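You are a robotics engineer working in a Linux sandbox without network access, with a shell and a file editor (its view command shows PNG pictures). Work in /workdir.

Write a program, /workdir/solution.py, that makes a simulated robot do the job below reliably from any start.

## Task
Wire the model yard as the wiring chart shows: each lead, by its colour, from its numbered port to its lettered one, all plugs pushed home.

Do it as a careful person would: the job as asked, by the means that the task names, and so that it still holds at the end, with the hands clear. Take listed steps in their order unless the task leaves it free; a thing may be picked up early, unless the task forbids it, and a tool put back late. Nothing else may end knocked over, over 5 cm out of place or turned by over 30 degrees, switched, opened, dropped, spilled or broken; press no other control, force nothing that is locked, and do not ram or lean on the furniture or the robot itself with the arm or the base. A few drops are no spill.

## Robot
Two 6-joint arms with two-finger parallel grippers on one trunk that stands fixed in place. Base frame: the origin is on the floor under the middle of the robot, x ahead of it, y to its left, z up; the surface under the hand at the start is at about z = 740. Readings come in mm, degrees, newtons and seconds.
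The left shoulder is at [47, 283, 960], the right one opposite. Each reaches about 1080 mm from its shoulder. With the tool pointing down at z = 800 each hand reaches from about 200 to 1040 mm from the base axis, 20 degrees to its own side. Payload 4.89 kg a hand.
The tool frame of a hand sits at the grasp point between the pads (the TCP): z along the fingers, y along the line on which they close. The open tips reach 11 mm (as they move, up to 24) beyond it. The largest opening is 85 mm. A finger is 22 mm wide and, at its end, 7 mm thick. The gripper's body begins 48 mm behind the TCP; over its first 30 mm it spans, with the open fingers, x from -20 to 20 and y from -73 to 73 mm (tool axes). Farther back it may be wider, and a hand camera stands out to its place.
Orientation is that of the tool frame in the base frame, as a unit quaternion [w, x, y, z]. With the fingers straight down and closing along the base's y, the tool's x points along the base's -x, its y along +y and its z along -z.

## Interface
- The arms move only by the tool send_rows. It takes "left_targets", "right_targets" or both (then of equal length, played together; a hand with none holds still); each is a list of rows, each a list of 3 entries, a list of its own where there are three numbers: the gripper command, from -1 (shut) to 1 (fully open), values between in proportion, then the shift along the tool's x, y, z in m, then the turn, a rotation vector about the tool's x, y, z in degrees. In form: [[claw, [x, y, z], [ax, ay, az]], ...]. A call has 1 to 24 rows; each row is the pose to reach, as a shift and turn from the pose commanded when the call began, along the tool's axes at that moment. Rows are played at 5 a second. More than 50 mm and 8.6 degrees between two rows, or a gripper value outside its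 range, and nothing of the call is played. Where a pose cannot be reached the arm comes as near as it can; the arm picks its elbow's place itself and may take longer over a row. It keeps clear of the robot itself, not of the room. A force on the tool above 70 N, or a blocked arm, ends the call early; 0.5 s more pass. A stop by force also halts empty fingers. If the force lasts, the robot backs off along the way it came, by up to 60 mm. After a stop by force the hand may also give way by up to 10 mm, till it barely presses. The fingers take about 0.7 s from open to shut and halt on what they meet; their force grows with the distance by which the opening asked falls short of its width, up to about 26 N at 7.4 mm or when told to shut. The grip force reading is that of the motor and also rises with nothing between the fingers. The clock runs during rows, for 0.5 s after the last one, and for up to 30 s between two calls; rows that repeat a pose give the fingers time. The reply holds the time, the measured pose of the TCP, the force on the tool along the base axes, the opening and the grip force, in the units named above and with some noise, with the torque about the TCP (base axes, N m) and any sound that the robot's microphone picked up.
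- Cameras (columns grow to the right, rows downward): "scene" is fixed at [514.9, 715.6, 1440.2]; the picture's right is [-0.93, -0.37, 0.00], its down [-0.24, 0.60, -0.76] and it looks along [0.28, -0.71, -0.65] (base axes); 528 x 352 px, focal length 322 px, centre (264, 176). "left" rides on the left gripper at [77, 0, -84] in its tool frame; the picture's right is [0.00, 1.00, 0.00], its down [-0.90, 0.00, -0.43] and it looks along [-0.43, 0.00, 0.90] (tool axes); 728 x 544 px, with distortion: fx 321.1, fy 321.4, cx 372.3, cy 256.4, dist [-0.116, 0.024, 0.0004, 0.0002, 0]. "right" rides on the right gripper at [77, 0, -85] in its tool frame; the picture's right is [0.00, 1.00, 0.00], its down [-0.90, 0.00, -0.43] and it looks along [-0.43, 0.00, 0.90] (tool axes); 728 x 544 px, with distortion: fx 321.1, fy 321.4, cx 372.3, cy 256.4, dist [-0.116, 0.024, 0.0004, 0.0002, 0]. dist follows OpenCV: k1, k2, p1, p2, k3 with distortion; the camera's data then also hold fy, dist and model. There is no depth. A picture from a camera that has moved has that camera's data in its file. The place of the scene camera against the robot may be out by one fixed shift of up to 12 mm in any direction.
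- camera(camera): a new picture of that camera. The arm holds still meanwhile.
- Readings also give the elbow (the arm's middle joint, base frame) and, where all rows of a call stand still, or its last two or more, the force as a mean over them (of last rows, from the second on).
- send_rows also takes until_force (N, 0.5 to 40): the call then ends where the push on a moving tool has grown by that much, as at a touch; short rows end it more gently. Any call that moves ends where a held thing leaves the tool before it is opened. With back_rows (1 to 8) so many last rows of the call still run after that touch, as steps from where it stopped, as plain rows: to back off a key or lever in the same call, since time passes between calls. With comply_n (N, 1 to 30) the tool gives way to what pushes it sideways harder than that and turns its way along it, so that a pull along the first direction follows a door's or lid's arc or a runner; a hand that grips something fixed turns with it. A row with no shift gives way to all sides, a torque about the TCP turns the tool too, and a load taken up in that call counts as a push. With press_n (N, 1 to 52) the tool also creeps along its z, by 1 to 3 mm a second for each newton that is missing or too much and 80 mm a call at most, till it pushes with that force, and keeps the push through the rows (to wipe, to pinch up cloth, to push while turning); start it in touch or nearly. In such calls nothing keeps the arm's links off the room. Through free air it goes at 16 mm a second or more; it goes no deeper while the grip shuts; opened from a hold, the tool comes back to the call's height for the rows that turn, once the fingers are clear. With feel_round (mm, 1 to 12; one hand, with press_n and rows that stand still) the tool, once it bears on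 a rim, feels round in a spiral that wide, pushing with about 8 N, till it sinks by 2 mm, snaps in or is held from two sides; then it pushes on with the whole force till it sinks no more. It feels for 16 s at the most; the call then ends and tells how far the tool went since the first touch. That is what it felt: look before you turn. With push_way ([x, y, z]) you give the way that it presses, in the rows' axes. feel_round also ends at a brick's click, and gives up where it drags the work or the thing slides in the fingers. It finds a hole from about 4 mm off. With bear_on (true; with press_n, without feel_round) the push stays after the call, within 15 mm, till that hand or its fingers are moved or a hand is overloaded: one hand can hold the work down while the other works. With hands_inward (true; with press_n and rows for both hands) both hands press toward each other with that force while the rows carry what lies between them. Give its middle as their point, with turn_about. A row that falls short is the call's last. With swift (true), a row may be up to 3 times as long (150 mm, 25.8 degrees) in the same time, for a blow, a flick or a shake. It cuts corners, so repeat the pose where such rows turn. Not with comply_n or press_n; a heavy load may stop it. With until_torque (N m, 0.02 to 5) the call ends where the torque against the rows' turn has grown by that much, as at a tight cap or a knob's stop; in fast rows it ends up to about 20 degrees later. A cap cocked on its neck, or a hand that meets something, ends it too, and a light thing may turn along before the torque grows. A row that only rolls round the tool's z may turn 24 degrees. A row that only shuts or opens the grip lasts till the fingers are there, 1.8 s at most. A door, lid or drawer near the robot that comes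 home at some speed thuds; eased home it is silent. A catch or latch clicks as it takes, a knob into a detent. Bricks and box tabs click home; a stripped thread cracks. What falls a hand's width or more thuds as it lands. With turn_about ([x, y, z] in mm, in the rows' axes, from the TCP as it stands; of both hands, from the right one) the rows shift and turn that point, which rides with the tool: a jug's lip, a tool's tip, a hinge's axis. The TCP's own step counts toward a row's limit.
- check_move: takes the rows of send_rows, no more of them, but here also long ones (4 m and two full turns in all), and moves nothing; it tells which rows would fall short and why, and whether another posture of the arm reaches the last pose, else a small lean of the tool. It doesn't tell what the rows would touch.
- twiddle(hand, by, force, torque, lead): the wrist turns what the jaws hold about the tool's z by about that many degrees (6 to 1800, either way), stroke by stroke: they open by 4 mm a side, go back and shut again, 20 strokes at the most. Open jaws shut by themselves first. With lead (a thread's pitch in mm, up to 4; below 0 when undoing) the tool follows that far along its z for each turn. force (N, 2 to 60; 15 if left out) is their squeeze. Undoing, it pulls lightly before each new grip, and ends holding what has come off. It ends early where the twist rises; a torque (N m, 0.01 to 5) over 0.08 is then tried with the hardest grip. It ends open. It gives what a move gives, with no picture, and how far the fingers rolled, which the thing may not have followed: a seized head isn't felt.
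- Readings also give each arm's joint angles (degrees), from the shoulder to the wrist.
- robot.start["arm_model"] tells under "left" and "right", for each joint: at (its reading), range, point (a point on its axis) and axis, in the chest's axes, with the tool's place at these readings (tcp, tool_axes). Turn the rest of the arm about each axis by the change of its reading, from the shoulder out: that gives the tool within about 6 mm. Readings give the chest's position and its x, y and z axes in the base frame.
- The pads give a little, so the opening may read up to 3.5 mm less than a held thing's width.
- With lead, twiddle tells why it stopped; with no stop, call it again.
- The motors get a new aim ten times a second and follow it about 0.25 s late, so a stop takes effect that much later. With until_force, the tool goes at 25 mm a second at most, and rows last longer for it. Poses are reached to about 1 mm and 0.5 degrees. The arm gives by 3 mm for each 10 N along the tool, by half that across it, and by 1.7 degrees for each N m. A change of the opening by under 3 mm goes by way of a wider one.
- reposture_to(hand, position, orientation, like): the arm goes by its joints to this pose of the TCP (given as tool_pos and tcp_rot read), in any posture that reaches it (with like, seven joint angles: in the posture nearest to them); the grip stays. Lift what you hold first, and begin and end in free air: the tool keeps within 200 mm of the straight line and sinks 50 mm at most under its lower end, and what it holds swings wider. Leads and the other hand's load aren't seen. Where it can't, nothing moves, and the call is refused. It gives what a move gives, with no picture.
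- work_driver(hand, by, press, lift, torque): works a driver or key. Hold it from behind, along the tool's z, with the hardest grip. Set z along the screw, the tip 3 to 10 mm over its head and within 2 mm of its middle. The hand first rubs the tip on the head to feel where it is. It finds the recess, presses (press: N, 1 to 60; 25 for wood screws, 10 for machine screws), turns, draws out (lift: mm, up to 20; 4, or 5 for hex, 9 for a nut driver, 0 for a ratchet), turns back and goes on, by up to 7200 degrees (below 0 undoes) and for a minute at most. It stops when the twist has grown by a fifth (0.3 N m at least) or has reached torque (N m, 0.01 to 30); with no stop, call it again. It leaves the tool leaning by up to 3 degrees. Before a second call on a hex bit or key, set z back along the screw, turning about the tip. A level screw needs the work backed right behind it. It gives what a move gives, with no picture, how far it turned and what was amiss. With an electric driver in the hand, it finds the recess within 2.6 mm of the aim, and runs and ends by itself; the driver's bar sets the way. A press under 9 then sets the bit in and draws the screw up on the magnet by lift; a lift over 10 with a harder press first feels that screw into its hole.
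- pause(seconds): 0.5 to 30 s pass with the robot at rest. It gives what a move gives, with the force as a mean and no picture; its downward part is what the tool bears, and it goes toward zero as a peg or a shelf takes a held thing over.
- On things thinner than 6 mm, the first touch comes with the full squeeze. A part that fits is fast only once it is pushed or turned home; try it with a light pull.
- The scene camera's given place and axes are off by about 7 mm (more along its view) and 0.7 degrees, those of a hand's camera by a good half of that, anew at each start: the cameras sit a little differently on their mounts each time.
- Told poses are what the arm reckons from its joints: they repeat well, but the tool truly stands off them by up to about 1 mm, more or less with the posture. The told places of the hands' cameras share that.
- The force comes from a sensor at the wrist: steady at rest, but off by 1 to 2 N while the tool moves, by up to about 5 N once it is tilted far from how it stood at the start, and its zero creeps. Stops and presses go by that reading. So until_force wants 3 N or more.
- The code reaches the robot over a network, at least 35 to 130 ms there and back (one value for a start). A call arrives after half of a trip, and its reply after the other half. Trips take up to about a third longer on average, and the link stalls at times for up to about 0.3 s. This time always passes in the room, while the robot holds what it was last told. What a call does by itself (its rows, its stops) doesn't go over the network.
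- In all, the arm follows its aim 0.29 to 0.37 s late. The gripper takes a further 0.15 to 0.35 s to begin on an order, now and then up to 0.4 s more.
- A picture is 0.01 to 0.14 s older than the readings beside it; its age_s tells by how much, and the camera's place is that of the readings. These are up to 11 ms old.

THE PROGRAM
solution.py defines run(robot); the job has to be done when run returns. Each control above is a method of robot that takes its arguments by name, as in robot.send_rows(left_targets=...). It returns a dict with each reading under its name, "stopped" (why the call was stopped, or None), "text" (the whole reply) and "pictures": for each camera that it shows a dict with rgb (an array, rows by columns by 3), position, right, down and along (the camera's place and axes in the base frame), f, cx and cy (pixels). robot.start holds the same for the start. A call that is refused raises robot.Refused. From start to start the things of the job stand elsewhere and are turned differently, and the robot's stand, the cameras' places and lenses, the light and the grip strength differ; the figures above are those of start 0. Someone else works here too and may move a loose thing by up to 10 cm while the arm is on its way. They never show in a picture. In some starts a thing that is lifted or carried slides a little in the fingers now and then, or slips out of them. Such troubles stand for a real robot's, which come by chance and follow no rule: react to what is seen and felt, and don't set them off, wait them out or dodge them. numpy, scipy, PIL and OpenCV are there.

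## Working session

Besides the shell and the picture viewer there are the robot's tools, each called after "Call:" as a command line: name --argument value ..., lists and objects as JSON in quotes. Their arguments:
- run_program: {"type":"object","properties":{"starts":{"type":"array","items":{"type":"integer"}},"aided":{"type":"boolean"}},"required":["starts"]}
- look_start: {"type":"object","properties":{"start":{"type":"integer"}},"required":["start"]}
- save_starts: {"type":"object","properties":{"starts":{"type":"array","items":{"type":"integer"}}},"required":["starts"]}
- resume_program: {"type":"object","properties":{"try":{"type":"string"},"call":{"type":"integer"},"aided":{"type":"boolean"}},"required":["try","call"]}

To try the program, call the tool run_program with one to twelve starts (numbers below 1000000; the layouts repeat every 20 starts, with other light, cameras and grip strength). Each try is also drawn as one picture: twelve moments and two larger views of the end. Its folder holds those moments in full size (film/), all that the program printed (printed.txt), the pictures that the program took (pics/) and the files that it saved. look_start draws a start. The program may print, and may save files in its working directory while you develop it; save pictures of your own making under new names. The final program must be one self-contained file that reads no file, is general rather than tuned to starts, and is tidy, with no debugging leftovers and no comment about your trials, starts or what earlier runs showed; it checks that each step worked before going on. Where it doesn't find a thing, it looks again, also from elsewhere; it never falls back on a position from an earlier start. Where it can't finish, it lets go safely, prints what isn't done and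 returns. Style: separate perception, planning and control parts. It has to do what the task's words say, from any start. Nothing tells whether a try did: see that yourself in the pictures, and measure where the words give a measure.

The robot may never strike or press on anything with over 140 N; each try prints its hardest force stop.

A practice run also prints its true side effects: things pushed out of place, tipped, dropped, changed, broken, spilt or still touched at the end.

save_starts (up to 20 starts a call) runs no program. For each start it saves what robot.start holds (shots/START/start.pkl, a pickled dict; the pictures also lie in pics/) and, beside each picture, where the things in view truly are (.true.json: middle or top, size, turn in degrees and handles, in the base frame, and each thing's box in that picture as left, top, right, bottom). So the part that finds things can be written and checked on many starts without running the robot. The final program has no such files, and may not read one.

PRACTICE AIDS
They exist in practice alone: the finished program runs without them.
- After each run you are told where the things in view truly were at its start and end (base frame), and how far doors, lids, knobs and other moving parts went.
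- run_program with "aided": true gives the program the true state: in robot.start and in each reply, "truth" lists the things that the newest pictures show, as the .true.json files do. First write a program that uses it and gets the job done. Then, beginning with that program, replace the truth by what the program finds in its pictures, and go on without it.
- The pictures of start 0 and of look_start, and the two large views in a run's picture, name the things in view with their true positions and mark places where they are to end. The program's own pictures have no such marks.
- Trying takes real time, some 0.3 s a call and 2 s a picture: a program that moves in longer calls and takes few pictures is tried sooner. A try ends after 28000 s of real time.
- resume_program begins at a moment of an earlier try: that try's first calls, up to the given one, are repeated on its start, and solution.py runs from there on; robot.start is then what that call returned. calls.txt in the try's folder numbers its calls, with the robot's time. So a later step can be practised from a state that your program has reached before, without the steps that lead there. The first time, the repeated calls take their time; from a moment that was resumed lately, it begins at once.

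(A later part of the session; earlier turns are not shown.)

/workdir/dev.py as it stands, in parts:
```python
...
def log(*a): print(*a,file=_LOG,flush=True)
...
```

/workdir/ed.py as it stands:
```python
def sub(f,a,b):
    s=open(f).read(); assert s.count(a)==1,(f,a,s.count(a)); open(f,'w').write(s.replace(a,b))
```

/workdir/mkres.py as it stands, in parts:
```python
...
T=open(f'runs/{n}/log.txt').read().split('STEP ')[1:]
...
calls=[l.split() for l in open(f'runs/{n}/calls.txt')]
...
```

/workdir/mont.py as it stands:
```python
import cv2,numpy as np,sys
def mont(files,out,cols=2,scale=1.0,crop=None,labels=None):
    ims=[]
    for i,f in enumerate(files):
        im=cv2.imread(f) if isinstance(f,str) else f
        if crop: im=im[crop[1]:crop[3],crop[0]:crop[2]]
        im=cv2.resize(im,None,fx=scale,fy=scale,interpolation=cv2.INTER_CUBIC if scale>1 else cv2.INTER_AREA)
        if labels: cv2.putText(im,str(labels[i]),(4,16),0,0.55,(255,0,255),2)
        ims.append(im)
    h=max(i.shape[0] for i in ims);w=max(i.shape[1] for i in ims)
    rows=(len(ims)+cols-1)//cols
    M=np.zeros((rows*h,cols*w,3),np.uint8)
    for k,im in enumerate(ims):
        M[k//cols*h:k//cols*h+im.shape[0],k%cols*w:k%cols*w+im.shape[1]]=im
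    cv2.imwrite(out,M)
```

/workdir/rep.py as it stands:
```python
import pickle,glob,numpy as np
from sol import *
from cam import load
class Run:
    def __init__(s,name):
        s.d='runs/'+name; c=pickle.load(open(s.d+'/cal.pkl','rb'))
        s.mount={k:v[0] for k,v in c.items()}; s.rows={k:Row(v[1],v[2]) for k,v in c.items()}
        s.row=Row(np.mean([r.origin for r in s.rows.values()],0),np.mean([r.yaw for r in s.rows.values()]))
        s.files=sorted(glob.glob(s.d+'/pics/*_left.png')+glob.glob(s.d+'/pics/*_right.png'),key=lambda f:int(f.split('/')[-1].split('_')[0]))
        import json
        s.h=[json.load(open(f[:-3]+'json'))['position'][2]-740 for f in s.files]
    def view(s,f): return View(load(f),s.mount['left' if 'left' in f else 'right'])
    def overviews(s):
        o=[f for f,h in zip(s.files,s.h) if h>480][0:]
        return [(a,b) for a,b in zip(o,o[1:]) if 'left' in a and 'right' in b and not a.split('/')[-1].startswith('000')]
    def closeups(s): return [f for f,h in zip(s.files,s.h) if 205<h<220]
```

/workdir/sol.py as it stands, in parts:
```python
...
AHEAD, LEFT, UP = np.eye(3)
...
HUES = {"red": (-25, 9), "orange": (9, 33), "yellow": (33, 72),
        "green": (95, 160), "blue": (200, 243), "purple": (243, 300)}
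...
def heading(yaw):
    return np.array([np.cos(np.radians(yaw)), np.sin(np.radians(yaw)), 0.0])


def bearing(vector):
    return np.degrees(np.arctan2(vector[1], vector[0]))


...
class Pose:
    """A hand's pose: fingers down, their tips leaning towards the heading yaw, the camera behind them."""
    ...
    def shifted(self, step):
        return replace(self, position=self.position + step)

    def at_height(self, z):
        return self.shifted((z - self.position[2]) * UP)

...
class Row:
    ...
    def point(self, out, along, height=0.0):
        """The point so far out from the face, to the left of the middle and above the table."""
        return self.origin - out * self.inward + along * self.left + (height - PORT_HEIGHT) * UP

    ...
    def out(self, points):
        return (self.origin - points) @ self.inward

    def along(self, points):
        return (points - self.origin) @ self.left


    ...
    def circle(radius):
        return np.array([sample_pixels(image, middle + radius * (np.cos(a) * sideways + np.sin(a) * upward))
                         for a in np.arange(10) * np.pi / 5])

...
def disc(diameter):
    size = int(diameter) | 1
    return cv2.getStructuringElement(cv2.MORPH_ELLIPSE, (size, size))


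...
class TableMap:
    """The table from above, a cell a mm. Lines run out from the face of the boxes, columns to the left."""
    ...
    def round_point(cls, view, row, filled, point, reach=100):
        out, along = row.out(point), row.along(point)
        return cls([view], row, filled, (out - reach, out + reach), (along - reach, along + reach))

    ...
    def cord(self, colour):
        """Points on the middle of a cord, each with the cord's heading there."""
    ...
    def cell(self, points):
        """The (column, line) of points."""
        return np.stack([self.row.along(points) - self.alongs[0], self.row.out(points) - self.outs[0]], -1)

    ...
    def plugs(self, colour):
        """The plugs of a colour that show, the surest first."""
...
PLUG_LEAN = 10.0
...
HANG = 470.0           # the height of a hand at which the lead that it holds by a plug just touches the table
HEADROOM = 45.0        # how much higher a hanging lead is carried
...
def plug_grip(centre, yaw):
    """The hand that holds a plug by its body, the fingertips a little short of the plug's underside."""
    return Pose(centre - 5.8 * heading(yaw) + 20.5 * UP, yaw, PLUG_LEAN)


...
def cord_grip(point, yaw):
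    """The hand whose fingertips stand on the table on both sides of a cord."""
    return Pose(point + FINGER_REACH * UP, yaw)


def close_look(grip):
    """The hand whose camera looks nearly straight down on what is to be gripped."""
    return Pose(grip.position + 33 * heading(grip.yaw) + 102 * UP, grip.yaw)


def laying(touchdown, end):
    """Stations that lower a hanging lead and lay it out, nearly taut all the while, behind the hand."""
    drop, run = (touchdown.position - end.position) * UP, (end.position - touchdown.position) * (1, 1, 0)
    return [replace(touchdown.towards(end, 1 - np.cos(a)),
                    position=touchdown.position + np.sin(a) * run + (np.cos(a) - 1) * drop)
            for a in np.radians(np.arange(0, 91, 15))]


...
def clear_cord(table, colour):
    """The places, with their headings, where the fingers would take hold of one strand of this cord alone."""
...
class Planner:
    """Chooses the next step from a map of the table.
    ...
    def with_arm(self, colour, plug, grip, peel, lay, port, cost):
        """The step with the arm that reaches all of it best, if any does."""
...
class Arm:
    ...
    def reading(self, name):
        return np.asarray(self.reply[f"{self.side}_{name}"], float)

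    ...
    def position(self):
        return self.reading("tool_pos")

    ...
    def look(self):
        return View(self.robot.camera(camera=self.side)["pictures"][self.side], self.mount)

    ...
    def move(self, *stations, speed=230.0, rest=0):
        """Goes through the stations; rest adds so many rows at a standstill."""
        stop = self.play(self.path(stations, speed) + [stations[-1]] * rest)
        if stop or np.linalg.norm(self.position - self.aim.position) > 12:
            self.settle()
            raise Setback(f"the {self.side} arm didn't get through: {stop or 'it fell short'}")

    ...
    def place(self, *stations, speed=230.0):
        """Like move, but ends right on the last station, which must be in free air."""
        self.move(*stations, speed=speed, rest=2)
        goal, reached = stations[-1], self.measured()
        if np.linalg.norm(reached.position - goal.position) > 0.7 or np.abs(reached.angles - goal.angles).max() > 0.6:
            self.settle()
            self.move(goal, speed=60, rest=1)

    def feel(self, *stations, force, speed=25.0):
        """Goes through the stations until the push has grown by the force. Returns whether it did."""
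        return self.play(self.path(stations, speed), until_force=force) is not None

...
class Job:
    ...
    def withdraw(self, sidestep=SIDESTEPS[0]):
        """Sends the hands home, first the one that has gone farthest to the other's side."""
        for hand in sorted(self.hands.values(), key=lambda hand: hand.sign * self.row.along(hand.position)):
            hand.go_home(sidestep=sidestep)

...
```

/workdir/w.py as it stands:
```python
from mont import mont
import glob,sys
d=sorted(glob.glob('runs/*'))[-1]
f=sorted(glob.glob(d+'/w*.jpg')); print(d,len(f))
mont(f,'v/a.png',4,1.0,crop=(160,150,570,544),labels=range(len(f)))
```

View /workdir/v/a.png

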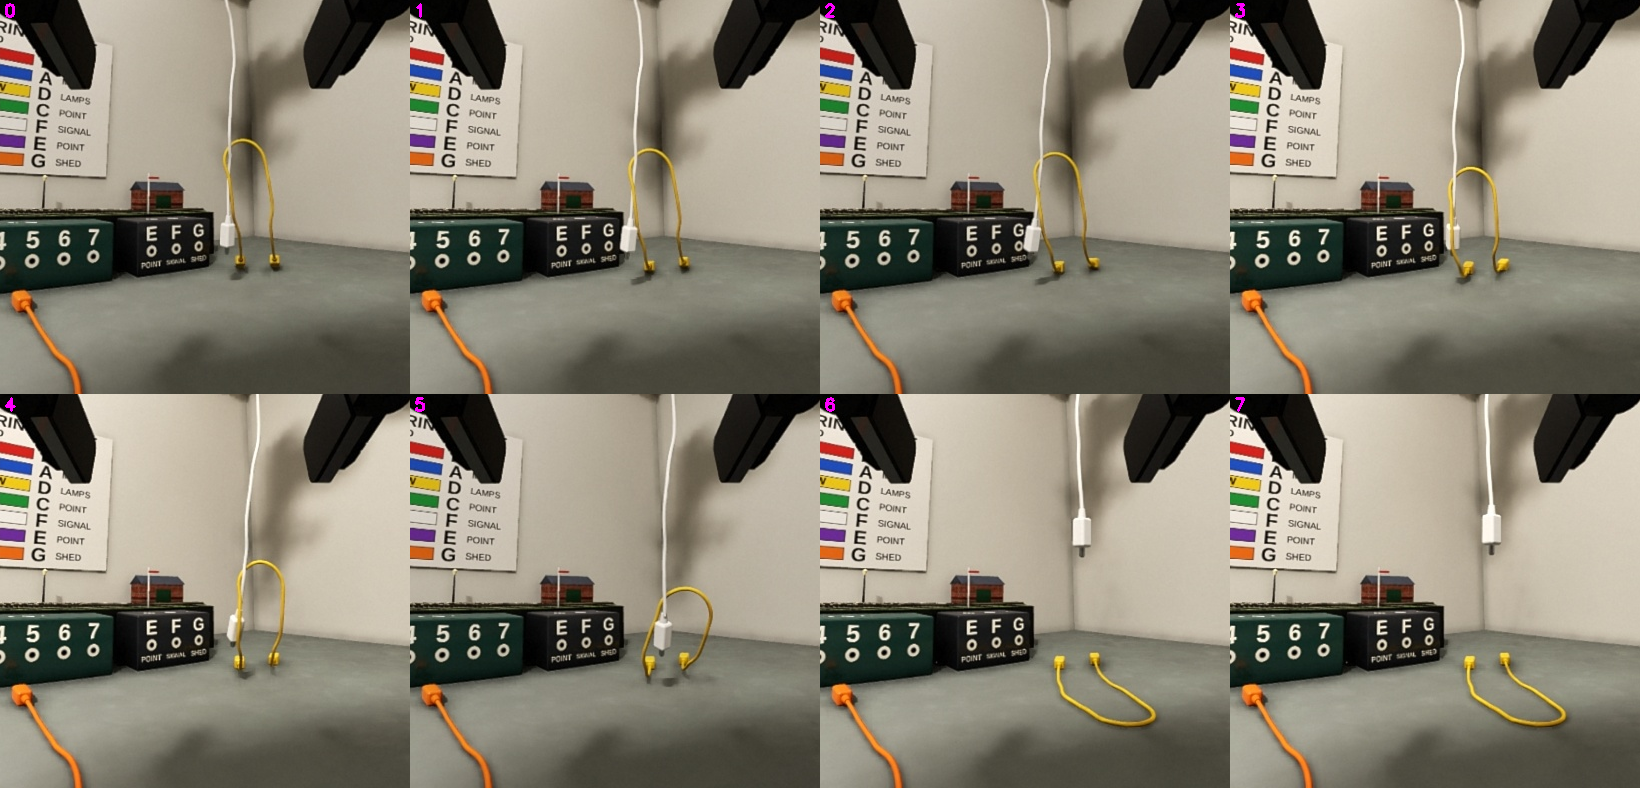

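```bash
cd /workdir && cat > x4.py <<'EOF'

def _flight(self, plug, landing, end, port, cost):
    points = self.points[plug.colour]
    middle = points.mean(0) if len(points) else plug.centre
    tail = next((other.centre for other in self.plugs[plug.colour] if other is not plug), middle)
    way=[(middle, HANG / 2), (tail, HANG - 20), (tail, HANG + HEADROOM)]
    if plug.burial:
        half=(middle+tail)/2
        way=VARIANT(middle,tail,half)
    peel = [np.r_[point[:2], self.row.table + height] for point, height in way]
    touchdown = Pose(np.r_[landing[:2], self.row.table + HANG], bearing(end.position - landing), PLUG_LEAN)
    grip = plug_grip(plug.centre, plug.yaw)
    return self.with_arm(plug.colour, plug, grip, peel, laying(touchdown, end), port, cost)
Planner.flight=_flight
VARIANT=lambda middle,tail,half:[(middle,HANG/2),(half,HANG-20),(half,HANG+165)]
EOF
python mkres.py 014_start167 1 1 x4.py;python mkres.py 015_start160 1 1 x4.py; python mkres.py 015_start171 2 1 x4.py
```

```text
resume at call 34 {}
resume at call 34 {}
resume at call 54 {}
```

Call:
resume_program --try "015_start171" --call 54 --aided true

```text
start 171: the program ran to its end; ended at 148 s after 19 calls; force stops 0; side effects: none; picture: runs/018_start171/film.png
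truly, at the start (base frame, mm): red lead middle [618.0, -110.0, 743.0]; red plug middle [742.0, -137.0, 747.0], turned -110.0 degrees; red plug middle [722.0, -185.0, 747.0], turned -116.0 degrees; blue lead middle [677.0, 318.0, 743.0]; blue plug middle [800.0, 354.0, 747.0], turned -86.0 degrees; blue plug middle [804.0, 300.0, 747.0], turned -86.0 degrees; yellow lead middle [680.0, -316.0, 743.0]; yellow plug middle [799.0, -366.0, 747.0], turned -125.0 degrees; yellow plug middle [767.0, -410.0, 747.0], turned -124.0 degrees; green lead middle [668.0, 83.0, 743.0]; green plug middle [797.0, 79.0, 747.0], turned -104.0 degrees; green plug middle [784.0, 27.0, 747.0], turned -104.0 degrees; white lead middle [617.0, -284.0, 744.0]; white plug middle [735.0, -241.0, 747.0], turned -86.0 degrees; white plug middle [748.0, -296.0, 747.0], turned -85.0 degrees; purple lead middle [629.0, 194.0, 743.0]
truly, at the end (base frame, mm): red lead middle [384.0, -58.0, 743.0]; red plug middle [419.0, 149.0, 747.0], turned -2.0 degrees; red plug middle [414.0, -265.0, 749.0], turned -179.0 degrees; blue lead middle [677.0, 318.0, 743.0]; blue plug middle [800.0, 354.0, 747.0], turned -86.0 degrees; blue plug middle [804.0, 300.0, 747.0], turned -86.0 degrees; yellow lead middle [616.0, -294.0, 756.0]; yellow plug middle [729.0, -346.0, 747.0], turned -127.0 degrees; yellow plug middle [719.0, -365.0, 747.0], turned -83.0 degrees; green lead middle [668.0, 83.0, 743.0]; green plug middle [797.0, 79.0, 747.0], turned -104.0 degrees; green plug middle [784.0, 27.0, 747.0], turned -104.0 degrees; white lead middle [466.0, -83.0, 743.0]; white plug middle [510.0, 126.0, 747.0], turned -5.0 degrees; white plug middle [489.0, -294.0, 748.0], turned -180.0 degrees; purple lead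 middle [629.0, 194.0, 743.0]
['red in port 1', 'red in port B', 'orange in port 7', 'orange in port G', 'yellow in port 3', 'yellow in port D', 'green in port 4', 'green in port C', 'blue in port 2', 'blue in port A', 'purple in port 6', 'purple in port E', 'white in port 5', 'white in port F']
```

```bash
cd /workdir && cat >> x4.py <<'EOF'
VARIANT=lambda middle,tail,half:[(middle,HANG/2),(tail,HANG-20),*[(tail+(half-tail)*k/12,HANG+HEADROOM-56*(k%2)) for k in range(13)],*[(half,HANG+HEADROOM+10*k-56*(k%2)) for k in range(1,11)]]
EOF
python mkres.py 015_start171 2 1 x4.py
```

```text
resume at call 54 {}
```

Call:
resume_program --try "015_start171" --call 54 --aided true

```text
start 171: the program ran to its end; ended at 160 s after 23 calls; force stops 0; side effects: none; picture: runs/019_start171/film.png
truly, at the start (base frame, mm): red lead middle [618.0, -110.0, 743.0]; red plug middle [742.0, -137.0, 747.0], turned -110.0 degrees; red plug middle [722.0, -185.0, 747.0], turned -116.0 degrees; blue lead middle [677.0, 318.0, 743.0]; blue plug middle [800.0, 354.0, 747.0], turned -86.0 degrees; blue plug middle [804.0, 300.0, 747.0], turned -86.0 degrees; yellow lead middle [680.0, -316.0, 743.0]; yellow plug middle [799.0, -366.0, 747.0], turned -125.0 degrees; yellow plug middle [767.0, -410.0, 747.0], turned -124.0 degrees; green lead middle [668.0, 83.0, 743.0]; green plug middle [797.0, 79.0, 747.0], turned -104.0 degrees; green plug middle [784.0, 27.0, 747.0], turned -104.0 degrees; white lead middle [617.0, -284.0, 744.0]; white plug middle [735.0, -241.0, 747.0], turned -86.0 degrees; white plug middle [748.0, -296.0, 747.0], turned -85.0 degrees; purple lead middle [629.0, 194.0, 743.0]
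truly, at the end (base frame, mm): red lead middle [384.0, -58.0, 743.0]; red plug middle [419.0, 149.0, 747.0], turned -2.0 degrees; red plug middle [414.0, -265.0, 749.0], turned -179.0 degrees; blue lead middle [677.0, 318.0, 743.0]; blue plug middle [800.0, 354.0, 747.0], turned -86.0 degrees; blue plug middle [804.0, 300.0, 747.0], turned -86.0 degrees; yellow lead middle [669.0, -299.0, 743.0]; yellow plug middle [766.0, -345.0, 747.0], turned -146.0 degrees; yellow plug middle [763.0, -406.0, 747.0], turned -133.0 degrees; green lead middle [668.0, 83.0, 743.0]; green plug middle [797.0, 79.0, 747.0], turned -104.0 degrees; green plug middle [784.0, 27.0, 747.0], turned -104.0 degrees; white lead middle [455.0, -87.0, 743.0]; white plug middle [484.0, 123.0, 747.0], turned 1.0 degrees; white plug middle [489.0, -295.0, 749.0], turned -179.0 degrees; purple lead middle [629.0, 194.0, 743.0]
['red in port 1', 'red in port B', 'orange in port 7', 'orange in port G', 'yellow in port 3', 'yellow in port D', 'green in port 4', 'green in port C', 'blue in port 2', 'blue in port A', 'purple in port 6', 'purple in port E', 'white in port 5', 'white in port F']
```

```bash
cd /workdir && python mkres.py 014_start167 1 1 x4.py
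```

```text
resume at call 34 {}
```

Call:
resume_program --try "014_start167" --call 34 --aided true

```text
start 167: the program ran to its end; ended at 112 s after 23 calls; force stops 0; side effects: none; picture: runs/020_start167/film.png
truly, at the start (base frame, mm): red lead middle [468.0, 47.0, 743.0]; red plug middle [596.0, 36.0, 747.0], turned -94.0 degrees; red plug middle [584.0, 0.0, 747.0], turned -106.0 degrees; blue lead middle [478.0, 437.0, 743.0]; blue plug middle [605.0, 408.0, 747.0], turned -119.0 degrees; blue plug middle [579.0, 360.0, 747.0], turned -119.0 degrees; yellow lead middle [639.0, -247.0, 743.0]; yellow plug middle [761.0, -288.0, 747.0], turned -121.0 degrees; yellow plug middle [733.0, -335.0, 747.0], turned -121.0 degrees; green lead middle [566.0, 118.0, 743.0]; green plug middle [680.0, 180.0, 747.0], turned -73.0 degrees; green plug middle [694.0, 127.0, 747.0], turned -74.0 degrees; white lead middle [513.0, -183.0, 743.0]; white plug middle [624.0, -117.0, 747.0], turned -70.0 degrees; white plug middle [641.0, -169.0, 747.0], turned -70.0 degrees; purple lead middle [532.0, 272.0, 743.0]
truly, at the end (base frame, mm): red lead middle [468.0, 47.0, 743.0]; red plug middle [596.0, 36.0, 747.0], turned -94.0 degrees; red plug middle [584.0, 0.0, 747.0], turned -106.0 degrees; blue lead middle [478.0, 437.0, 743.0]; blue plug middle [605.0, 408.0, 747.0], turned -119.0 degrees; blue plug middle [579.0, 360.0, 747.0], turned -119.0 degrees; yellow lead middle [615.0, -248.0, 743.0]; yellow plug middle [723.0, -270.0, 747.0], turned -129.0 degrees; yellow plug middle [730.0, -333.0, 747.0], turned -123.0 degrees; green lead middle [566.0, 118.0, 743.0]; green plug middle [680.0, 180.0, 747.0], turned -73.0 degrees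; green plug middle [694.0, 127.0, 747.0], turned -74.0 degrees; white lead middle [288.0, 56.0, 743.0]; white plug middle [314.0, 266.0, 749.0], turned 0.0 degrees; white plug middle [324.0, -154.0, 747.0], turned -178.0 degrees; purple lead middle [532.0, 272.0, 743.0]
['red in port 1', 'red in port B', 'orange in port 7', 'orange in port G', 'yellow in port 3', 'yellow in port D', 'green in port 4', 'green in port C', 'blue in port 2', 'blue in port A', 'purple in port 6', 'purple in port E', 'white in port 5', 'white in port F']
```

```bash
cd /workdir && python mkres.py 015_start160 1 1 x4.py
```

```text
resume at call 34 {}
```

Call:
resume_program --try "015_start160" --call 34 --aided true

```text
start 160: the program ran to its end; ended at 108 s after 21 calls; force stops 0; side effects: none; picture: runs/021_start160/film.png
truly, at the start (base frame, mm): red lead middle [543.0, -116.0, 743.0]; red plug middle [662.0, -69.0, 747.0], turned -81.0 degrees; red plug middle [671.0, -123.0, 747.0], turned -81.0 degrees; blue lead middle [563.0, 377.0, 743.0]; blue plug middle [691.0, 380.0, 747.0], turned -101.0 degrees; blue plug middle [681.0, 327.0, 747.0], turned -101.0 degrees; yellow lead middle [587.0, -269.0, 744.0]; yellow plug middle [709.0, -310.0, 747.0], turned -121.0 degrees; yellow plug middle [681.0, -356.0, 747.0], turned -121.0 degrees; green lead middle [622.0, 173.0, 743.0]; green plug middle [747.0, 147.0, 747.0], turned -114.0 degrees; green plug middle [725.0, 97.0, 747.0], turned -114.0 degrees; white lead middle [576.0, -280.0, 744.0]; white plug middle [679.0, -200.0, 747.0], turned -69.0 degrees; white plug middle [699.0, -253.0, 747.0], turned -67.0 degrees; purple lead middle [626.0, 282.0, 743.0]
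truly, at the end (base frame, mm): red lead middle [543.0, -116.0, 743.0]; red plug middle [662.0, -69.0, 747.0], turned -81.0 degrees; red plug middle [671.0, -123.0, 747.0], turned -81.0 degrees; blue lead middle [563.0, 377.0, 743.0]; blue plug middle [691.0, 380.0, 747.0], turned -101.0 degrees; blue plug middle [681.0, 327.0, 747.0], turned -101.0 degrees; yellow lead middle [327.0, -73.0, 748.0]; yellow plug middle [360.0, 88.0, 747.0], turned 171.0 degrees; yellow plug middle [351.0, -214.0, 747.0], turned -15.0 degrees; green lead middle [622.0, 173.0, 743.0]; green plug middle [747.0, 147.0, 747.0], turned -114.0 degrees; green plug middle [725.0, 97.0, 747.0], turned -114.0 degrees; white lead middle [581.0, -307.0, 744.0]; white plug middle [671.0, -232.0, 747.0], turned 146.0 degrees; white plug middle [700.0, -266.0, 747.0], turned 100.0 degrees; purple lead middle [626.0, 282.0, 743.0]
['red in port 1', 'red in port B', 'orange in port 7', 'orange in port G', 'yellow in port 3', 'yellow in port D', 'green in port 4', 'green in port C', 'blue in port 2', 'blue in port A', 'purple in port 6', 'purple in port E', 'white in port 5', 'white in port F']
```

```bash
cd /workdir && cat runs/021_start160/log.txt | cut -c1-220; cat runs/021_start160/printed.txt; tail -12 runs/021_start160/calls.txt
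```

```text
STEP 1 R yellow plug (114,-353) y-30 c1.1 -> (440,215) (440,-209) b0.60
   12 right 74.7 [676.3, -353.8, 769.2] F [-1.7, 0.4, 6.1] w 14.0 None []
   13 right 80.2 [701.7, -308.3, 1252.3] F [0.2, 0.9, -1.0] w 14.0 None []
   14 right 85.7 [661.8, -298.0, 1266.8] F [0.0, 0.8, -1.0] w 14.0 None []
   15 right 89.8 [662.0, -297.8, 1355.0] F [0.0, 0.4, -1.0] w 14.0 None []
   16 right 94.7 [402.5, 8.8, 1354.5] F [-0.5, 0.1, -0.4] w 14.0 None []
   17 right 100.2 [350.1, -126.5, 1034.2] F [-0.6, 0.6, -0.5] w 14.0 None []
   18 right 102.9 [350.1, -210.6, 788.4] F [-0.2, 0.7, 0.1] w 14.0 None []
   19 right 104.9 [350.5, -210.2, 770.2] F [-0.2, 0.6, 0.4] w 14.0 TOUCH []
['red in port 1', 'red in port B', 'orange in port 7', 'orange in port G', 'yellow in port 3', 'yellow in port D', 'green in port 4', 'green in port C', 'blue in port 2', 'blue in port A', 'purple in port 6', 'purple in port E', 'white in port 5', 'white in port F']
44 71.3 s send_rows
45 73.0 s send_rows
46 74.7 s send_rows
47 80.2 s send_rows
48 85.7 s send_rows
49 89.8 s send_rows
50 94.7 s send_rows
51 100.2 s send_rows
52 102.9 s send_rows
53 104.9 s send_rows
54 106.8 s send_rows
55 108.3 s send_rows
```

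View /workdir/runs/021_start160/film.png

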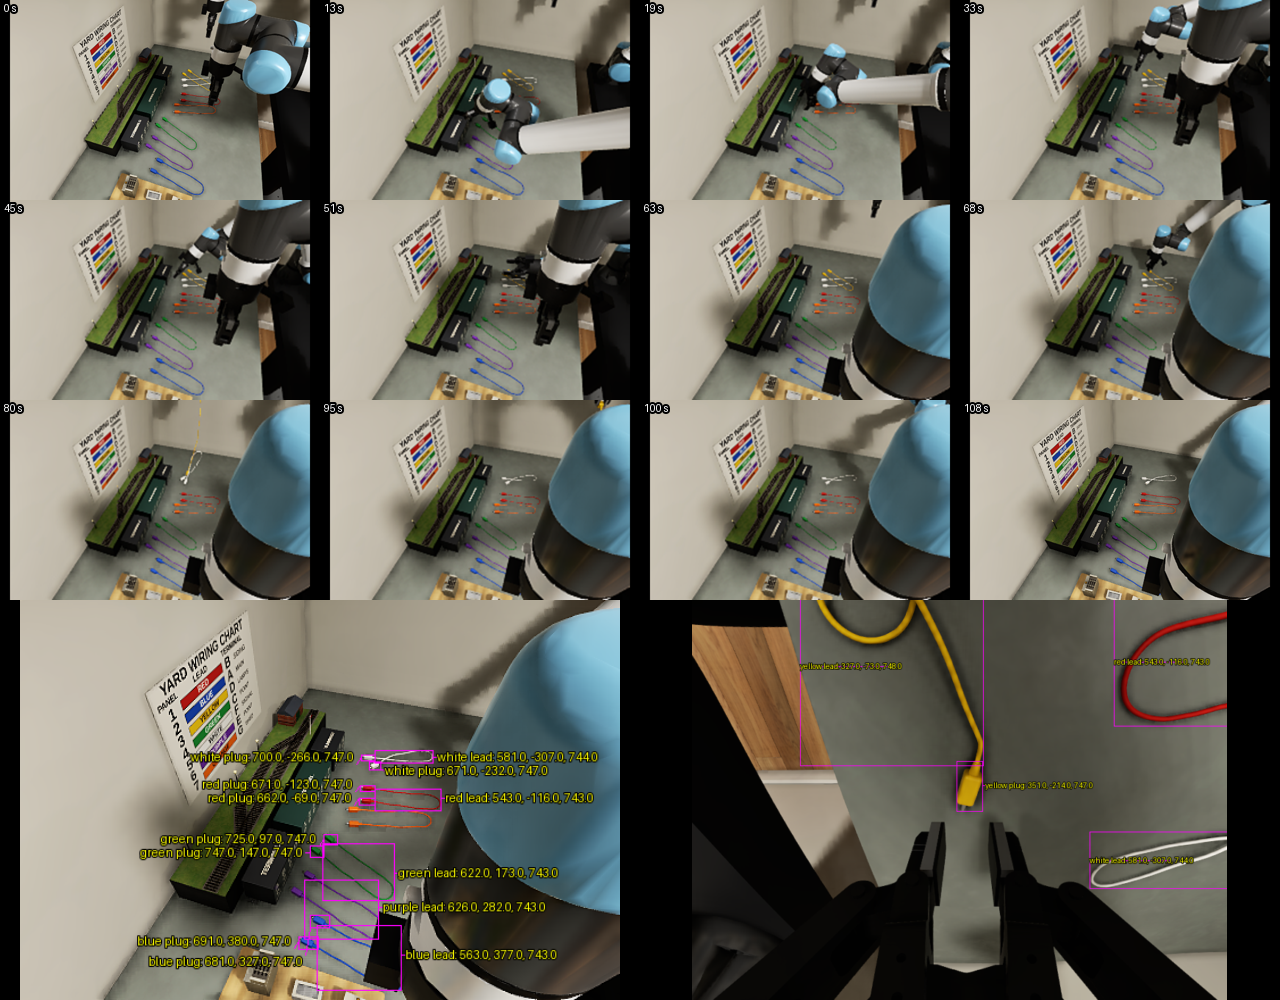

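```bash
cd /workdir && cat > x5.py <<'EOF'

def _wire(self):
    h=self.hands['right']; self.withdraw()
    n=0
    def snap():
        nonlocal n
        cv2.imwrite(f'w{n:02d}.jpg',h.look().rgb[...,::-1]); n+=1
    grip=cord_grip(np.array([667.,-187.,h.row.table+14]),-55)
    h.opening=6
    h.move(close_look(grip),rest=2); snap()
    h.place(grip.shifted(40*UP),grip.shifted(8*UP))
    log(h.feel(grip.shifted(-8*UP),force=7,speed=10),h.position,h.reading('ft_force'));snap()
    h.grip(42); log(h.position,h.reading('ft_force'),h.width);snap()
    h.move(h.aim.shifted(30*UP))
    h.move(close_look(grip),rest=2); snap()
Job.wire=_wire
EOF
python mkres.py 015_start171 14 1 x5.py
```

```text
Traceback (most recent call last):
  File "/workdir/mkres.py", line 12, in <module>
    c=int(re.search(r'\n\s+(\d+) ',T[step-1])[1])
          ~~~~~~~~~~~~~~~~~~~~~~~~~~~~~~~~~~~^^^
TypeError: 'NoneType' object is not subscriptable
```

```bash
cd /workdir && python - <<'EOF'
from ed import sub
sub('mkres.py','''c=int(re.search(r'\\n\\s+(\\d+) ',T[step-1])[1])
k=max(int(a[0]) for a,b in zip(calls,calls[1:]) if a[0].isdigit() and a[-1]==b[-1]=='camera' and int(a[0])<c)
''','''P=[int(a[0]) for a,b in zip(calls,calls[1:]) if a[0].isdigit() and a[-1]==b[-1]=='camera']
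print(len(P),len(T)); k=P[step]
''')
EOF
python mkres.py 015_start171 2 1 x5.py; python mkres.py 015_start171 14 1 x5.py
```

```text
61 60
resume at call 54 {}
61 60
resume at call 307 {'4': 'green', 'C': 'green', '2': 'blue', 'A': 'blue', '1': 'red', 'B': 'red'}
```

Call:
resume_program --try "015_start171" --call 307 --aided true

```text
start 171: the program ran to its end; ended at 630 s after 14 calls; force stops 0; side effects: none; picture: runs/022_start171/film.png
truly, at the start (base frame, mm): red lead middle [618.0, -110.0, 743.0]; red plug middle [742.0, -137.0, 747.0], turned -110.0 degrees; red plug middle [722.0, -185.0, 747.0], turned -116.0 degrees; blue lead middle [677.0, 318.0, 743.0]; blue plug middle [800.0, 354.0, 747.0], turned -86.0 degrees; blue plug middle [804.0, 300.0, 747.0], turned -86.0 degrees; yellow lead middle [680.0, -316.0, 743.0]; yellow plug middle [799.0, -366.0, 747.0], turned -125.0 degrees; yellow plug middle [767.0, -410.0, 747.0], turned -124.0 degrees; green lead middle [668.0, 83.0, 743.0]; green plug middle [797.0, 79.0, 747.0], turned -104.0 degrees; green plug middle [784.0, 27.0, 747.0], turned -104.0 degrees; white lead middle [617.0, -284.0, 744.0]; white plug middle [735.0, -241.0, 747.0], turned -86.0 degrees; white plug middle [748.0, -296.0, 747.0], turned -85.0 degrees; purple lead middle [629.0, 194.0, 743.0]
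truly, at the end (base frame, mm): red lead middle [707.0, 124.0, 757.0]; red plug middle [824.0, 210.0, 774.0], turned -90.0 degrees; red plug middle [826.0, 58.0, 774.0], turned -90.0 degrees; blue lead middle [676.0, 65.0, 761.0]; blue plug middle [568.0, 213.0, 747.0], turned -142.0 degrees; blue plug middle [826.0, 22.0, 774.0], turned -90.0 degrees; yellow lead middle [591.0, -87.0, 755.0]; yellow plug middle [672.0, -176.0, 747.0], turned -140.0 degrees; yellow plug middle [664.0, -195.0, 747.0], turned -147.0 degrees; green lead middle [712.0, 57.0, 752.0]; green plug middle [822.0, 170.0, 774.0], turned -90.0 degrees; green plug middle [826.0, -50.0, 774.0], turned -90.0 degrees; white lead middle [460.0, -68.0, 752.0]; white plug middle [482.0, 147.0, 749.0], turned -1.0 degrees; white plug middle [471.0, -279.0, 750.0], turned 110.0 degrees; purple lead middle [517.0, -41.0, 747.0]
['orange in port 7', 'orange in port G', 'yellow in port 3', 'yellow in port D', 'purple in port 6', 'purple in port E', 'white in port 5', 'white in port F']
```

```bash
cd /workdir && python w.py; d=$(ls -d runs/* | tail -1); cat $d/log.txt; python - <<'EOF'
from mont import mont
import glob
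d=sorted(glob.glob('runs/*'))[-1]
mont(sorted(glob.glob(d+'/w*.jpg')),'v/a.png',4,1.0,crop=(160,0,570,400))
EOF
```

```text
runs/022_start171 4
   8 right 624.6 [666.9, -187.3, 778.0] F [-0.2, 0.0, 1.5] w 6.8 TOUCH []
True [ 666.9 -187.3  778. ] [-0.2  0.   1.5]
[ 666.9 -187.3  778.1] [-0.3  0.2  0.2] 41.6
```

View /workdir/v/a.png

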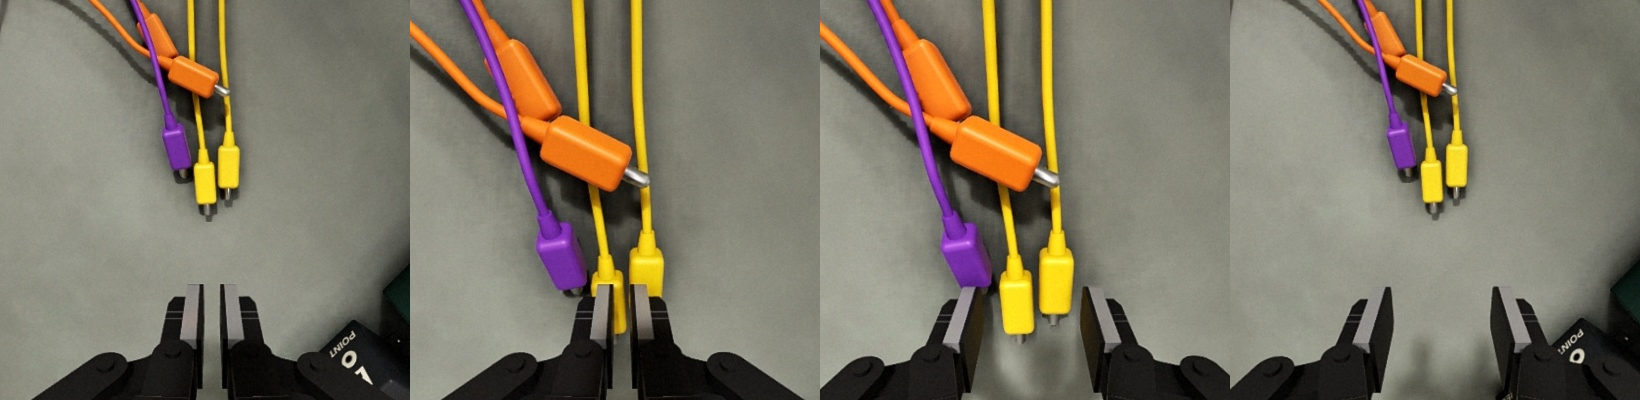

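```bash
cd /workdir && python - <<'EOF'
from ed import sub
sub('x5.py',"    h.grip(42);","    h.move(h.aim.at_height(h.position[2]-2),rest=2);log(h.position,h.reading('ft_force'))\n    h.grip(42);")
EOF
python mkres.py 015_start171 14 1 x5.py
```

```text
61 60
resume at call 307 {'4': 'green', 'C': 'green', '2': 'blue', 'A': 'blue', '1': 'red', 'B': 'red'}
```

Call:
resume_program --try "015_start171" --call 307 --aided true

```text
start 171: the program ran to its end; ended at 631 s after 15 calls; force stops 0; side effects: none; picture: runs/023_start171/film.png
truly, at the start (base frame, mm): red lead middle [618.0, -110.0, 743.0]; red plug middle [742.0, -137.0, 747.0], turned -110.0 degrees; red plug middle [722.0, -185.0, 747.0], turned -116.0 degrees; blue lead middle [677.0, 318.0, 743.0]; blue plug middle [800.0, 354.0, 747.0], turned -86.0 degrees; blue plug middle [804.0, 300.0, 747.0], turned -86.0 degrees; yellow lead middle [680.0, -316.0, 743.0]; yellow plug middle [799.0, -366.0, 747.0], turned -125.0 degrees; yellow plug middle [767.0, -410.0, 747.0], turned -124.0 degrees; green lead middle [668.0, 83.0, 743.0]; green plug middle [797.0, 79.0, 747.0], turned -104.0 degrees; green plug middle [784.0, 27.0, 747.0], turned -104.0 degrees; white lead middle [617.0, -284.0, 744.0]; white plug middle [735.0, -241.0, 747.0], turned -86.0 degrees; white plug middle [748.0, -296.0, 747.0], turned -85.0 degrees; purple lead middle [629.0, 194.0, 743.0]
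truly, at the end (base frame, mm): red lead middle [707.0, 124.0, 757.0]; red plug middle [824.0, 210.0, 774.0], turned -90.0 degrees; red plug middle [826.0, 58.0, 774.0], turned -90.0 degrees; blue lead middle [676.0, 65.0, 761.0]; blue plug middle [568.0, 213.0, 747.0], turned -142.0 degrees; blue plug middle [826.0, 22.0, 774.0], turned -90.0 degrees; yellow lead middle [591.0, -87.0, 755.0]; yellow plug middle [672.0, -176.0, 747.0], turned -141.0 degrees; yellow plug middle [665.0, -194.0, 747.0], turned -145.0 degrees; green lead middle [712.0, 57.0, 752.0]; green plug middle [822.0, 170.0, 774.0], turned -90.0 degrees; green plug middle [826.0, -50.0, 774.0], turned -90.0 degrees; white lead middle [460.0, -68.0, 752.0]; white plug middle [482.0, 147.0, 749.0], turned -1.0 degrees; white plug middle [471.0, -279.0, 750.0], turned 110.0 degrees; purple lead middle [517.0, -41.0, 747.0]
['orange in port 7', 'orange in port G', 'yellow in port 3', 'yellow in port D', 'purple in port 6', 'purple in port E', 'white in port 5', 'white in port F']
```

```bash
cd /workdir && d=$(ls -d runs/* | tail -1); cat $d/log.txt; cat > w.py <<'EOF'
from mont import mont
import glob
d=sorted(glob.glob('runs/*'))[-1]
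mont(sorted(glob.glob(d+'/w*.jpg')),'v/a.png',4,1.0,crop=(160,0,570,400))
EOF
python w.py
```

```text
   8 right 624.5 [667.0, -187.1, 778.1] F [-0.1, 0.0, 1.5] w 6.8 TOUCH []
True [ 667.  -187.1  778.1] [-0.1  0.   1.5]
[ 667.  -187.1  778.1] [-1.3 -0.1  5.3]
[ 667.  -187.1  778.2] [-0.3  0.1  0.4] 41.6
```

View /workdir/v/a.png

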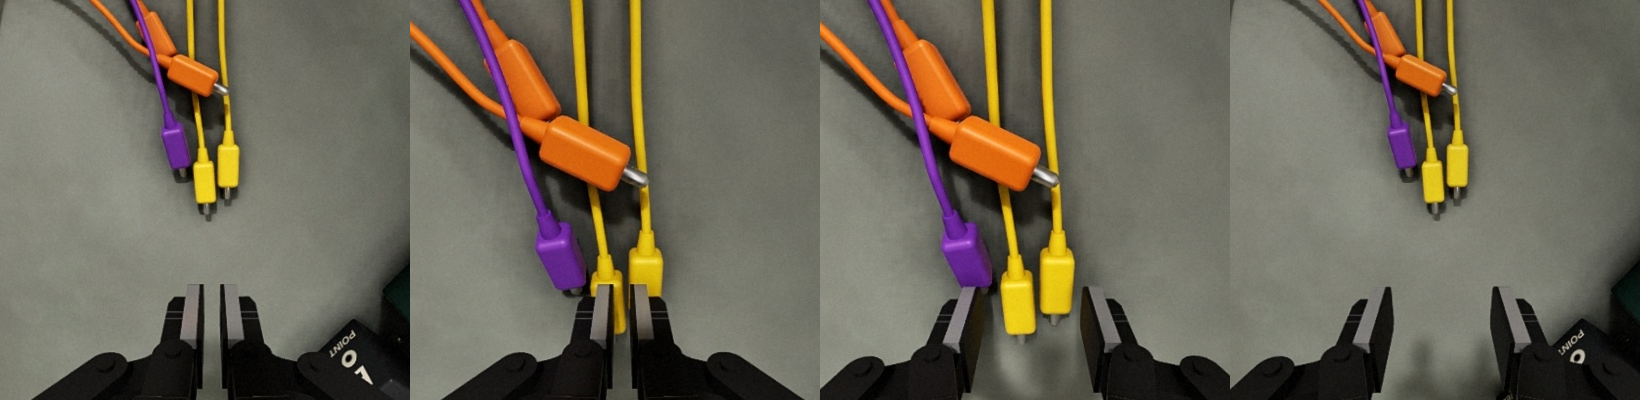

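```bash
cd /workdir && cat t.py; cat > tf.py <<'EOF'
from rep import *
from mont import mont
R=Run('015_start171'); ov=R.overviews()
P=np.array([640.,-150,745])
ims=[]
def show(m,col='yellow'):
    a=np.clip(m.evidence[col]*200,0,255).astype('u1'); a=cv2.cvtColor(cv2.resize(a,None,fx=2,fy=2),cv2.COLOR_GRAY2BGR)
    for pt,yaw in m.cord(col): cv2.circle(a,tuple(np.round(m.cell(pt)*2).astype(int)),2,(255,0,0),-1)
    for pt,yaw in clear_cord(m,col): cv2.circle(a,tuple(np.round(m.cell(pt)*2).astype(int)),3,(0,0,255),-1)
    for p in m.plugs(col):
        q=m.cell(np.array([p.centre,p.centre+25*heading(p.yaw)]))*2
        cv2.arrowedLine(a,tuple(q[0].astype(int)),tuple(q[1].astype(int)),(0,255,0),2); cv2.putText(a,'%.2f'%p.likeness,tuple(q[1].astype(int)),0,.5,(0,255,255),1)
    ims.append(a)
o,a=R.row.out(P),R.row.along(P)
for k in (4,14,16,29):
    show(TableMap([R.view(f) for f in ov[k-1]],R.row,(),(o-100,o+100),(a-100,a+100)))
for f in ('358_left','367_left','456_right','577_left'):
    show(TableMap.round_point(R.view(R.d+f'/pics/{f}.png'),R.row,(),P))
mont(ims,'v/a.png',4,1.0)
EOF
python tf.py 2>&1 | tail
```

```text
from rep import *
import time,sys
st=pickle.load(open('shots/0/start.pkl','rb'))
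W={s:Workspace(st,s) for s in('left','right')}
wiring={'red': ('1', 'B'), 'orange': ('7', 'G'), 'yellow': ('3', 'D'), 'green': ('4', 'C'), 'blue': ('2', 'A'), 'purple': ('6', 'E'), 'white': ('5', 'F')}
def desc(s,r):
    oa=lambda p:f'({r.out(p):.0f},{r.along(p):.0f})'
    return s and f'{s.side[0].upper()} {s.colour} {"plug" if s.plug else "CORD"} {oa(s.grip.position)} y{s.grip.yaw:.0f} c{s.cost:.1f} -> '+(f'{oa(s.lay[0].position)} ' if s.lay[1:] else '')+(s.port or oa(s.lay[-1].position))
if __name__=='__main__':
  for n in [f'007_start{k}' for k in (60,61,62,65,77,79)]+['008_start84','008_start97']:
    r=Run(n); a,b=r.overviews()[0]; t0=time.time()
    m=TableMap([r.view(a),r.view(b)],r.row)
    p=Planner(m,wiring,W,Memory()); s=p.next_step()
    print(n,r.row.origin.round(),desc(s,r.row),round(time.time()-t0,1))
    for c in COLOURS:
        q=p.plan(c); print('   ',c,[round(q.burial,2) for q in p.free_plugs[c]],p.uppermost(c),q and round(float(q[0]),1),q and desc(q[1],r.row),'|',desc(p.parking(c),r.row))
```

View /workdir/v/a.png

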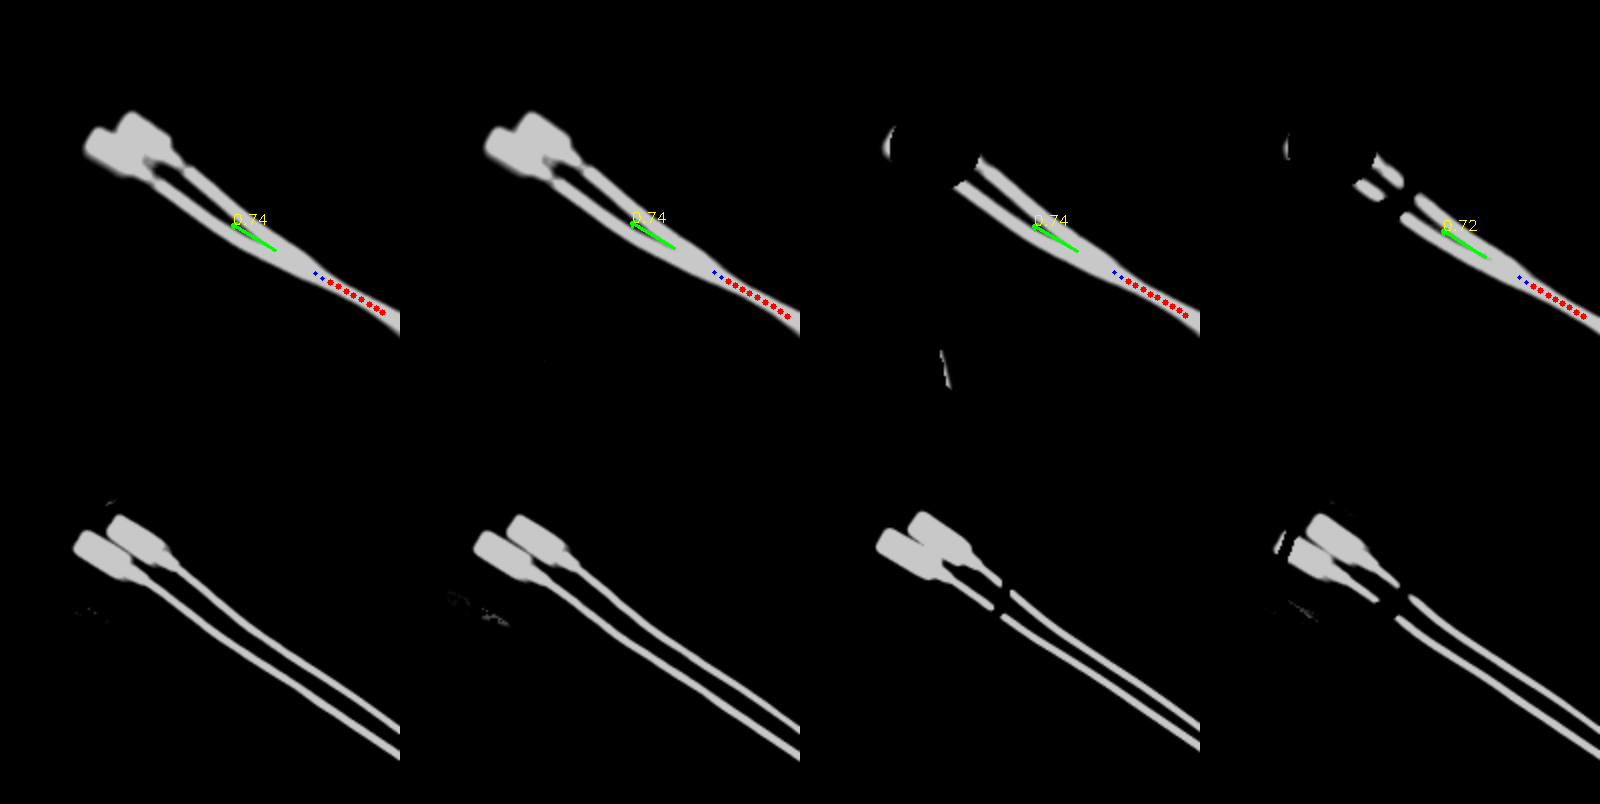

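```bash
cd /workdir && cat > tb.py <<'EOF'
from rep import *
import sys
seen=set()
for d in sorted(glob.glob('runs/01[01345]_start*')+glob.glob('runs/00[789]_start*')):
    R=Run(d[5:]); ov=R.overviews()
    if not ov: continue
    m=TableMap.__new__(TableMap)
    keep={}
    orig=TableMap.bulky_things
    def bt(self):
        vivid=((sum(self.evidence[c] for c in HUES)>0.15)&~self.boxes).astype('u1')
        out={}
        for D in (31,37,41,45):
            wide=cv2.morphologyEx(vivid,cv2.MORPH_OPEN,disc(D)); b=np.zeros(vivid.shape,'u1')
            for o in cv2.findContours(cv2.dilate(wide,disc(81)),cv2.RETR_EXTERNAL,cv2.CHAIN_APPROX_SIMPLE)[0]: cv2.fillConvexPoly(b,cv2.convexHull(o),1)
            out[D]=cv2.erode(b,disc(69))>0
        keep.update(out); keep['v']=vivid>0
        return out[31]
    TableMap.bulky_things=bt
    TableMap([R.view(f) for f in ov[0]],R.row)
    TableMap.bulky_things=orig
    print(d[5:],[(int(keep[D].sum()/100),int((keep[31]&~keep[D]&keep['v']).sum())) for D in (31,37,41,45)])
EOF
python tb.py 2>/dev/null
```

```text
007_start60 [(544, 0), (542, 2), (541, 10), (540, 22)]
007_start61 [(541, 0), (540, 3), (540, 8), (537, 43)]
007_start62 [(537, 0), (535, 1), (534, 1), (533, 1)]
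007_start65 [(539, 0), (538, 0), (535, 7), (419, 8256)]
007_start77 [(542, 0), (539, 1), (538, 5), (537, 7)]
007_start79 [(539, 0), (538, 0), (538, 0), (537, 0)]
008_start80 [(537, 0), (536, 9), (535, 35), (532, 76)]
008_start81 [(541, 0), (540, 9), (540, 9), (539, 19)]
008_start84 [(541, 0), (539, 1), (538, 3), (535, 6)]
008_start97 [(535, 0), (533, 13), (533, 15), (529, 39)]
009_start100 [(530, 0), (529, 8), (526, 17), (525, 19)]
009_start102 [(532, 0), (530, 0), (529, 19), (526, 69)]
009_start105 [(546, 0), (546, 0), (544, 0), (530, 325)]
009_start113 [(543, 0), (542, 0), (540, 0), (540, 0)]
009_start117 [(545, 0), (543, 0), (542, 0), (542, 0)]
009_start120 [(538, 0), (536, 20), (536, 23), (534, 51)]
010_start122 [(538, 0), (537, 6), (535, 13), (475, 2652)]
010_start123 [(542, 0), (542, 0), (541, 8), (478, 2887)]
010_start126 [(546, 0), (545, 0), (544, 1), (544, 1)]
010_start127 [(522, 0), (521, 19), (519, 36), (518, 41)]
010_start128 [(540, 0), (538, 3), (536, 11), (535, 19)]
010_start129 [(551, 0), (550, 0), (549, 0), (514, 1537)]
011_start130 [(543, 0), (542, 0), (541, 0), (539, 13)]
011_start131 [(532, 0), (531, 16), (529, 30), (527, 65)]
011_start132 [(542, 0), (541, 0), (541, 0), (540, 0)]
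011_start134 [(539, 0), (538, 0), (537, 0), (536, 0)]
011_start135 [(535, 0), (534, 13), (532, 25), (530, 32)]
011_start136 [(542, 0), (540, 0), (539, 0), (539, 0)]
011_start138 [(539, 0), (535, 18), (534, 65), (533, 110)]
011_start139 [(536, 0), (534, 5), (533, 11), (532, 19)]
013_start140 [(533, 0), (529, 93), (528, 145), (526, 224)]
013_start141 [(544, 0), (542, 0), (541, 0), (540, 0)]
013_start144 [(544, 0), (541, 0), (541, 0), (540, 0)]
013_start145 [(535, 0), (532, 12), (529, 22), (456, 2933)]
013_start151 [(535, 0), (533, 8), (532, 15), (529, 28)]
013_start153 [(542, 0), (540, 12), (539, 28), (538, 31)]
013_start157 [(542, 0), (540, 7), (540, 15), (537, 31)]
013_start158 [(540, 0), (538, 9), (537, 9), (466, 2183)]
014_start162 [(546, 0), (544, 0), (544, 0), (542, 0)]
014_start163 [(545, 0), (544, 0), (543, 0), (542, 0)]
014_start167 [(541, 0), (541, 16), (539, 27), (538, 43)]
014_start170 [(529, 0), (527, 0), (527, 0), (526, 0)]
014_start172 [(545, 0), (544, 0), (542, 21), (541, 33)]
014_start179 [(546, 0), (544, 0), (543, 0), (541, 0)]
015_start160 [(541, 0), (541, 0), (540, 1), (538, 13)]
015_start162 [(544, 0), (542, 0), (518, 829), (515, 889)]
015_start171 [(533, 0), (532, 8), (530, 30), (458, 2762)]
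015_start178 [(504, 0), (495, 501), (493, 595), (385, 7542)]
```

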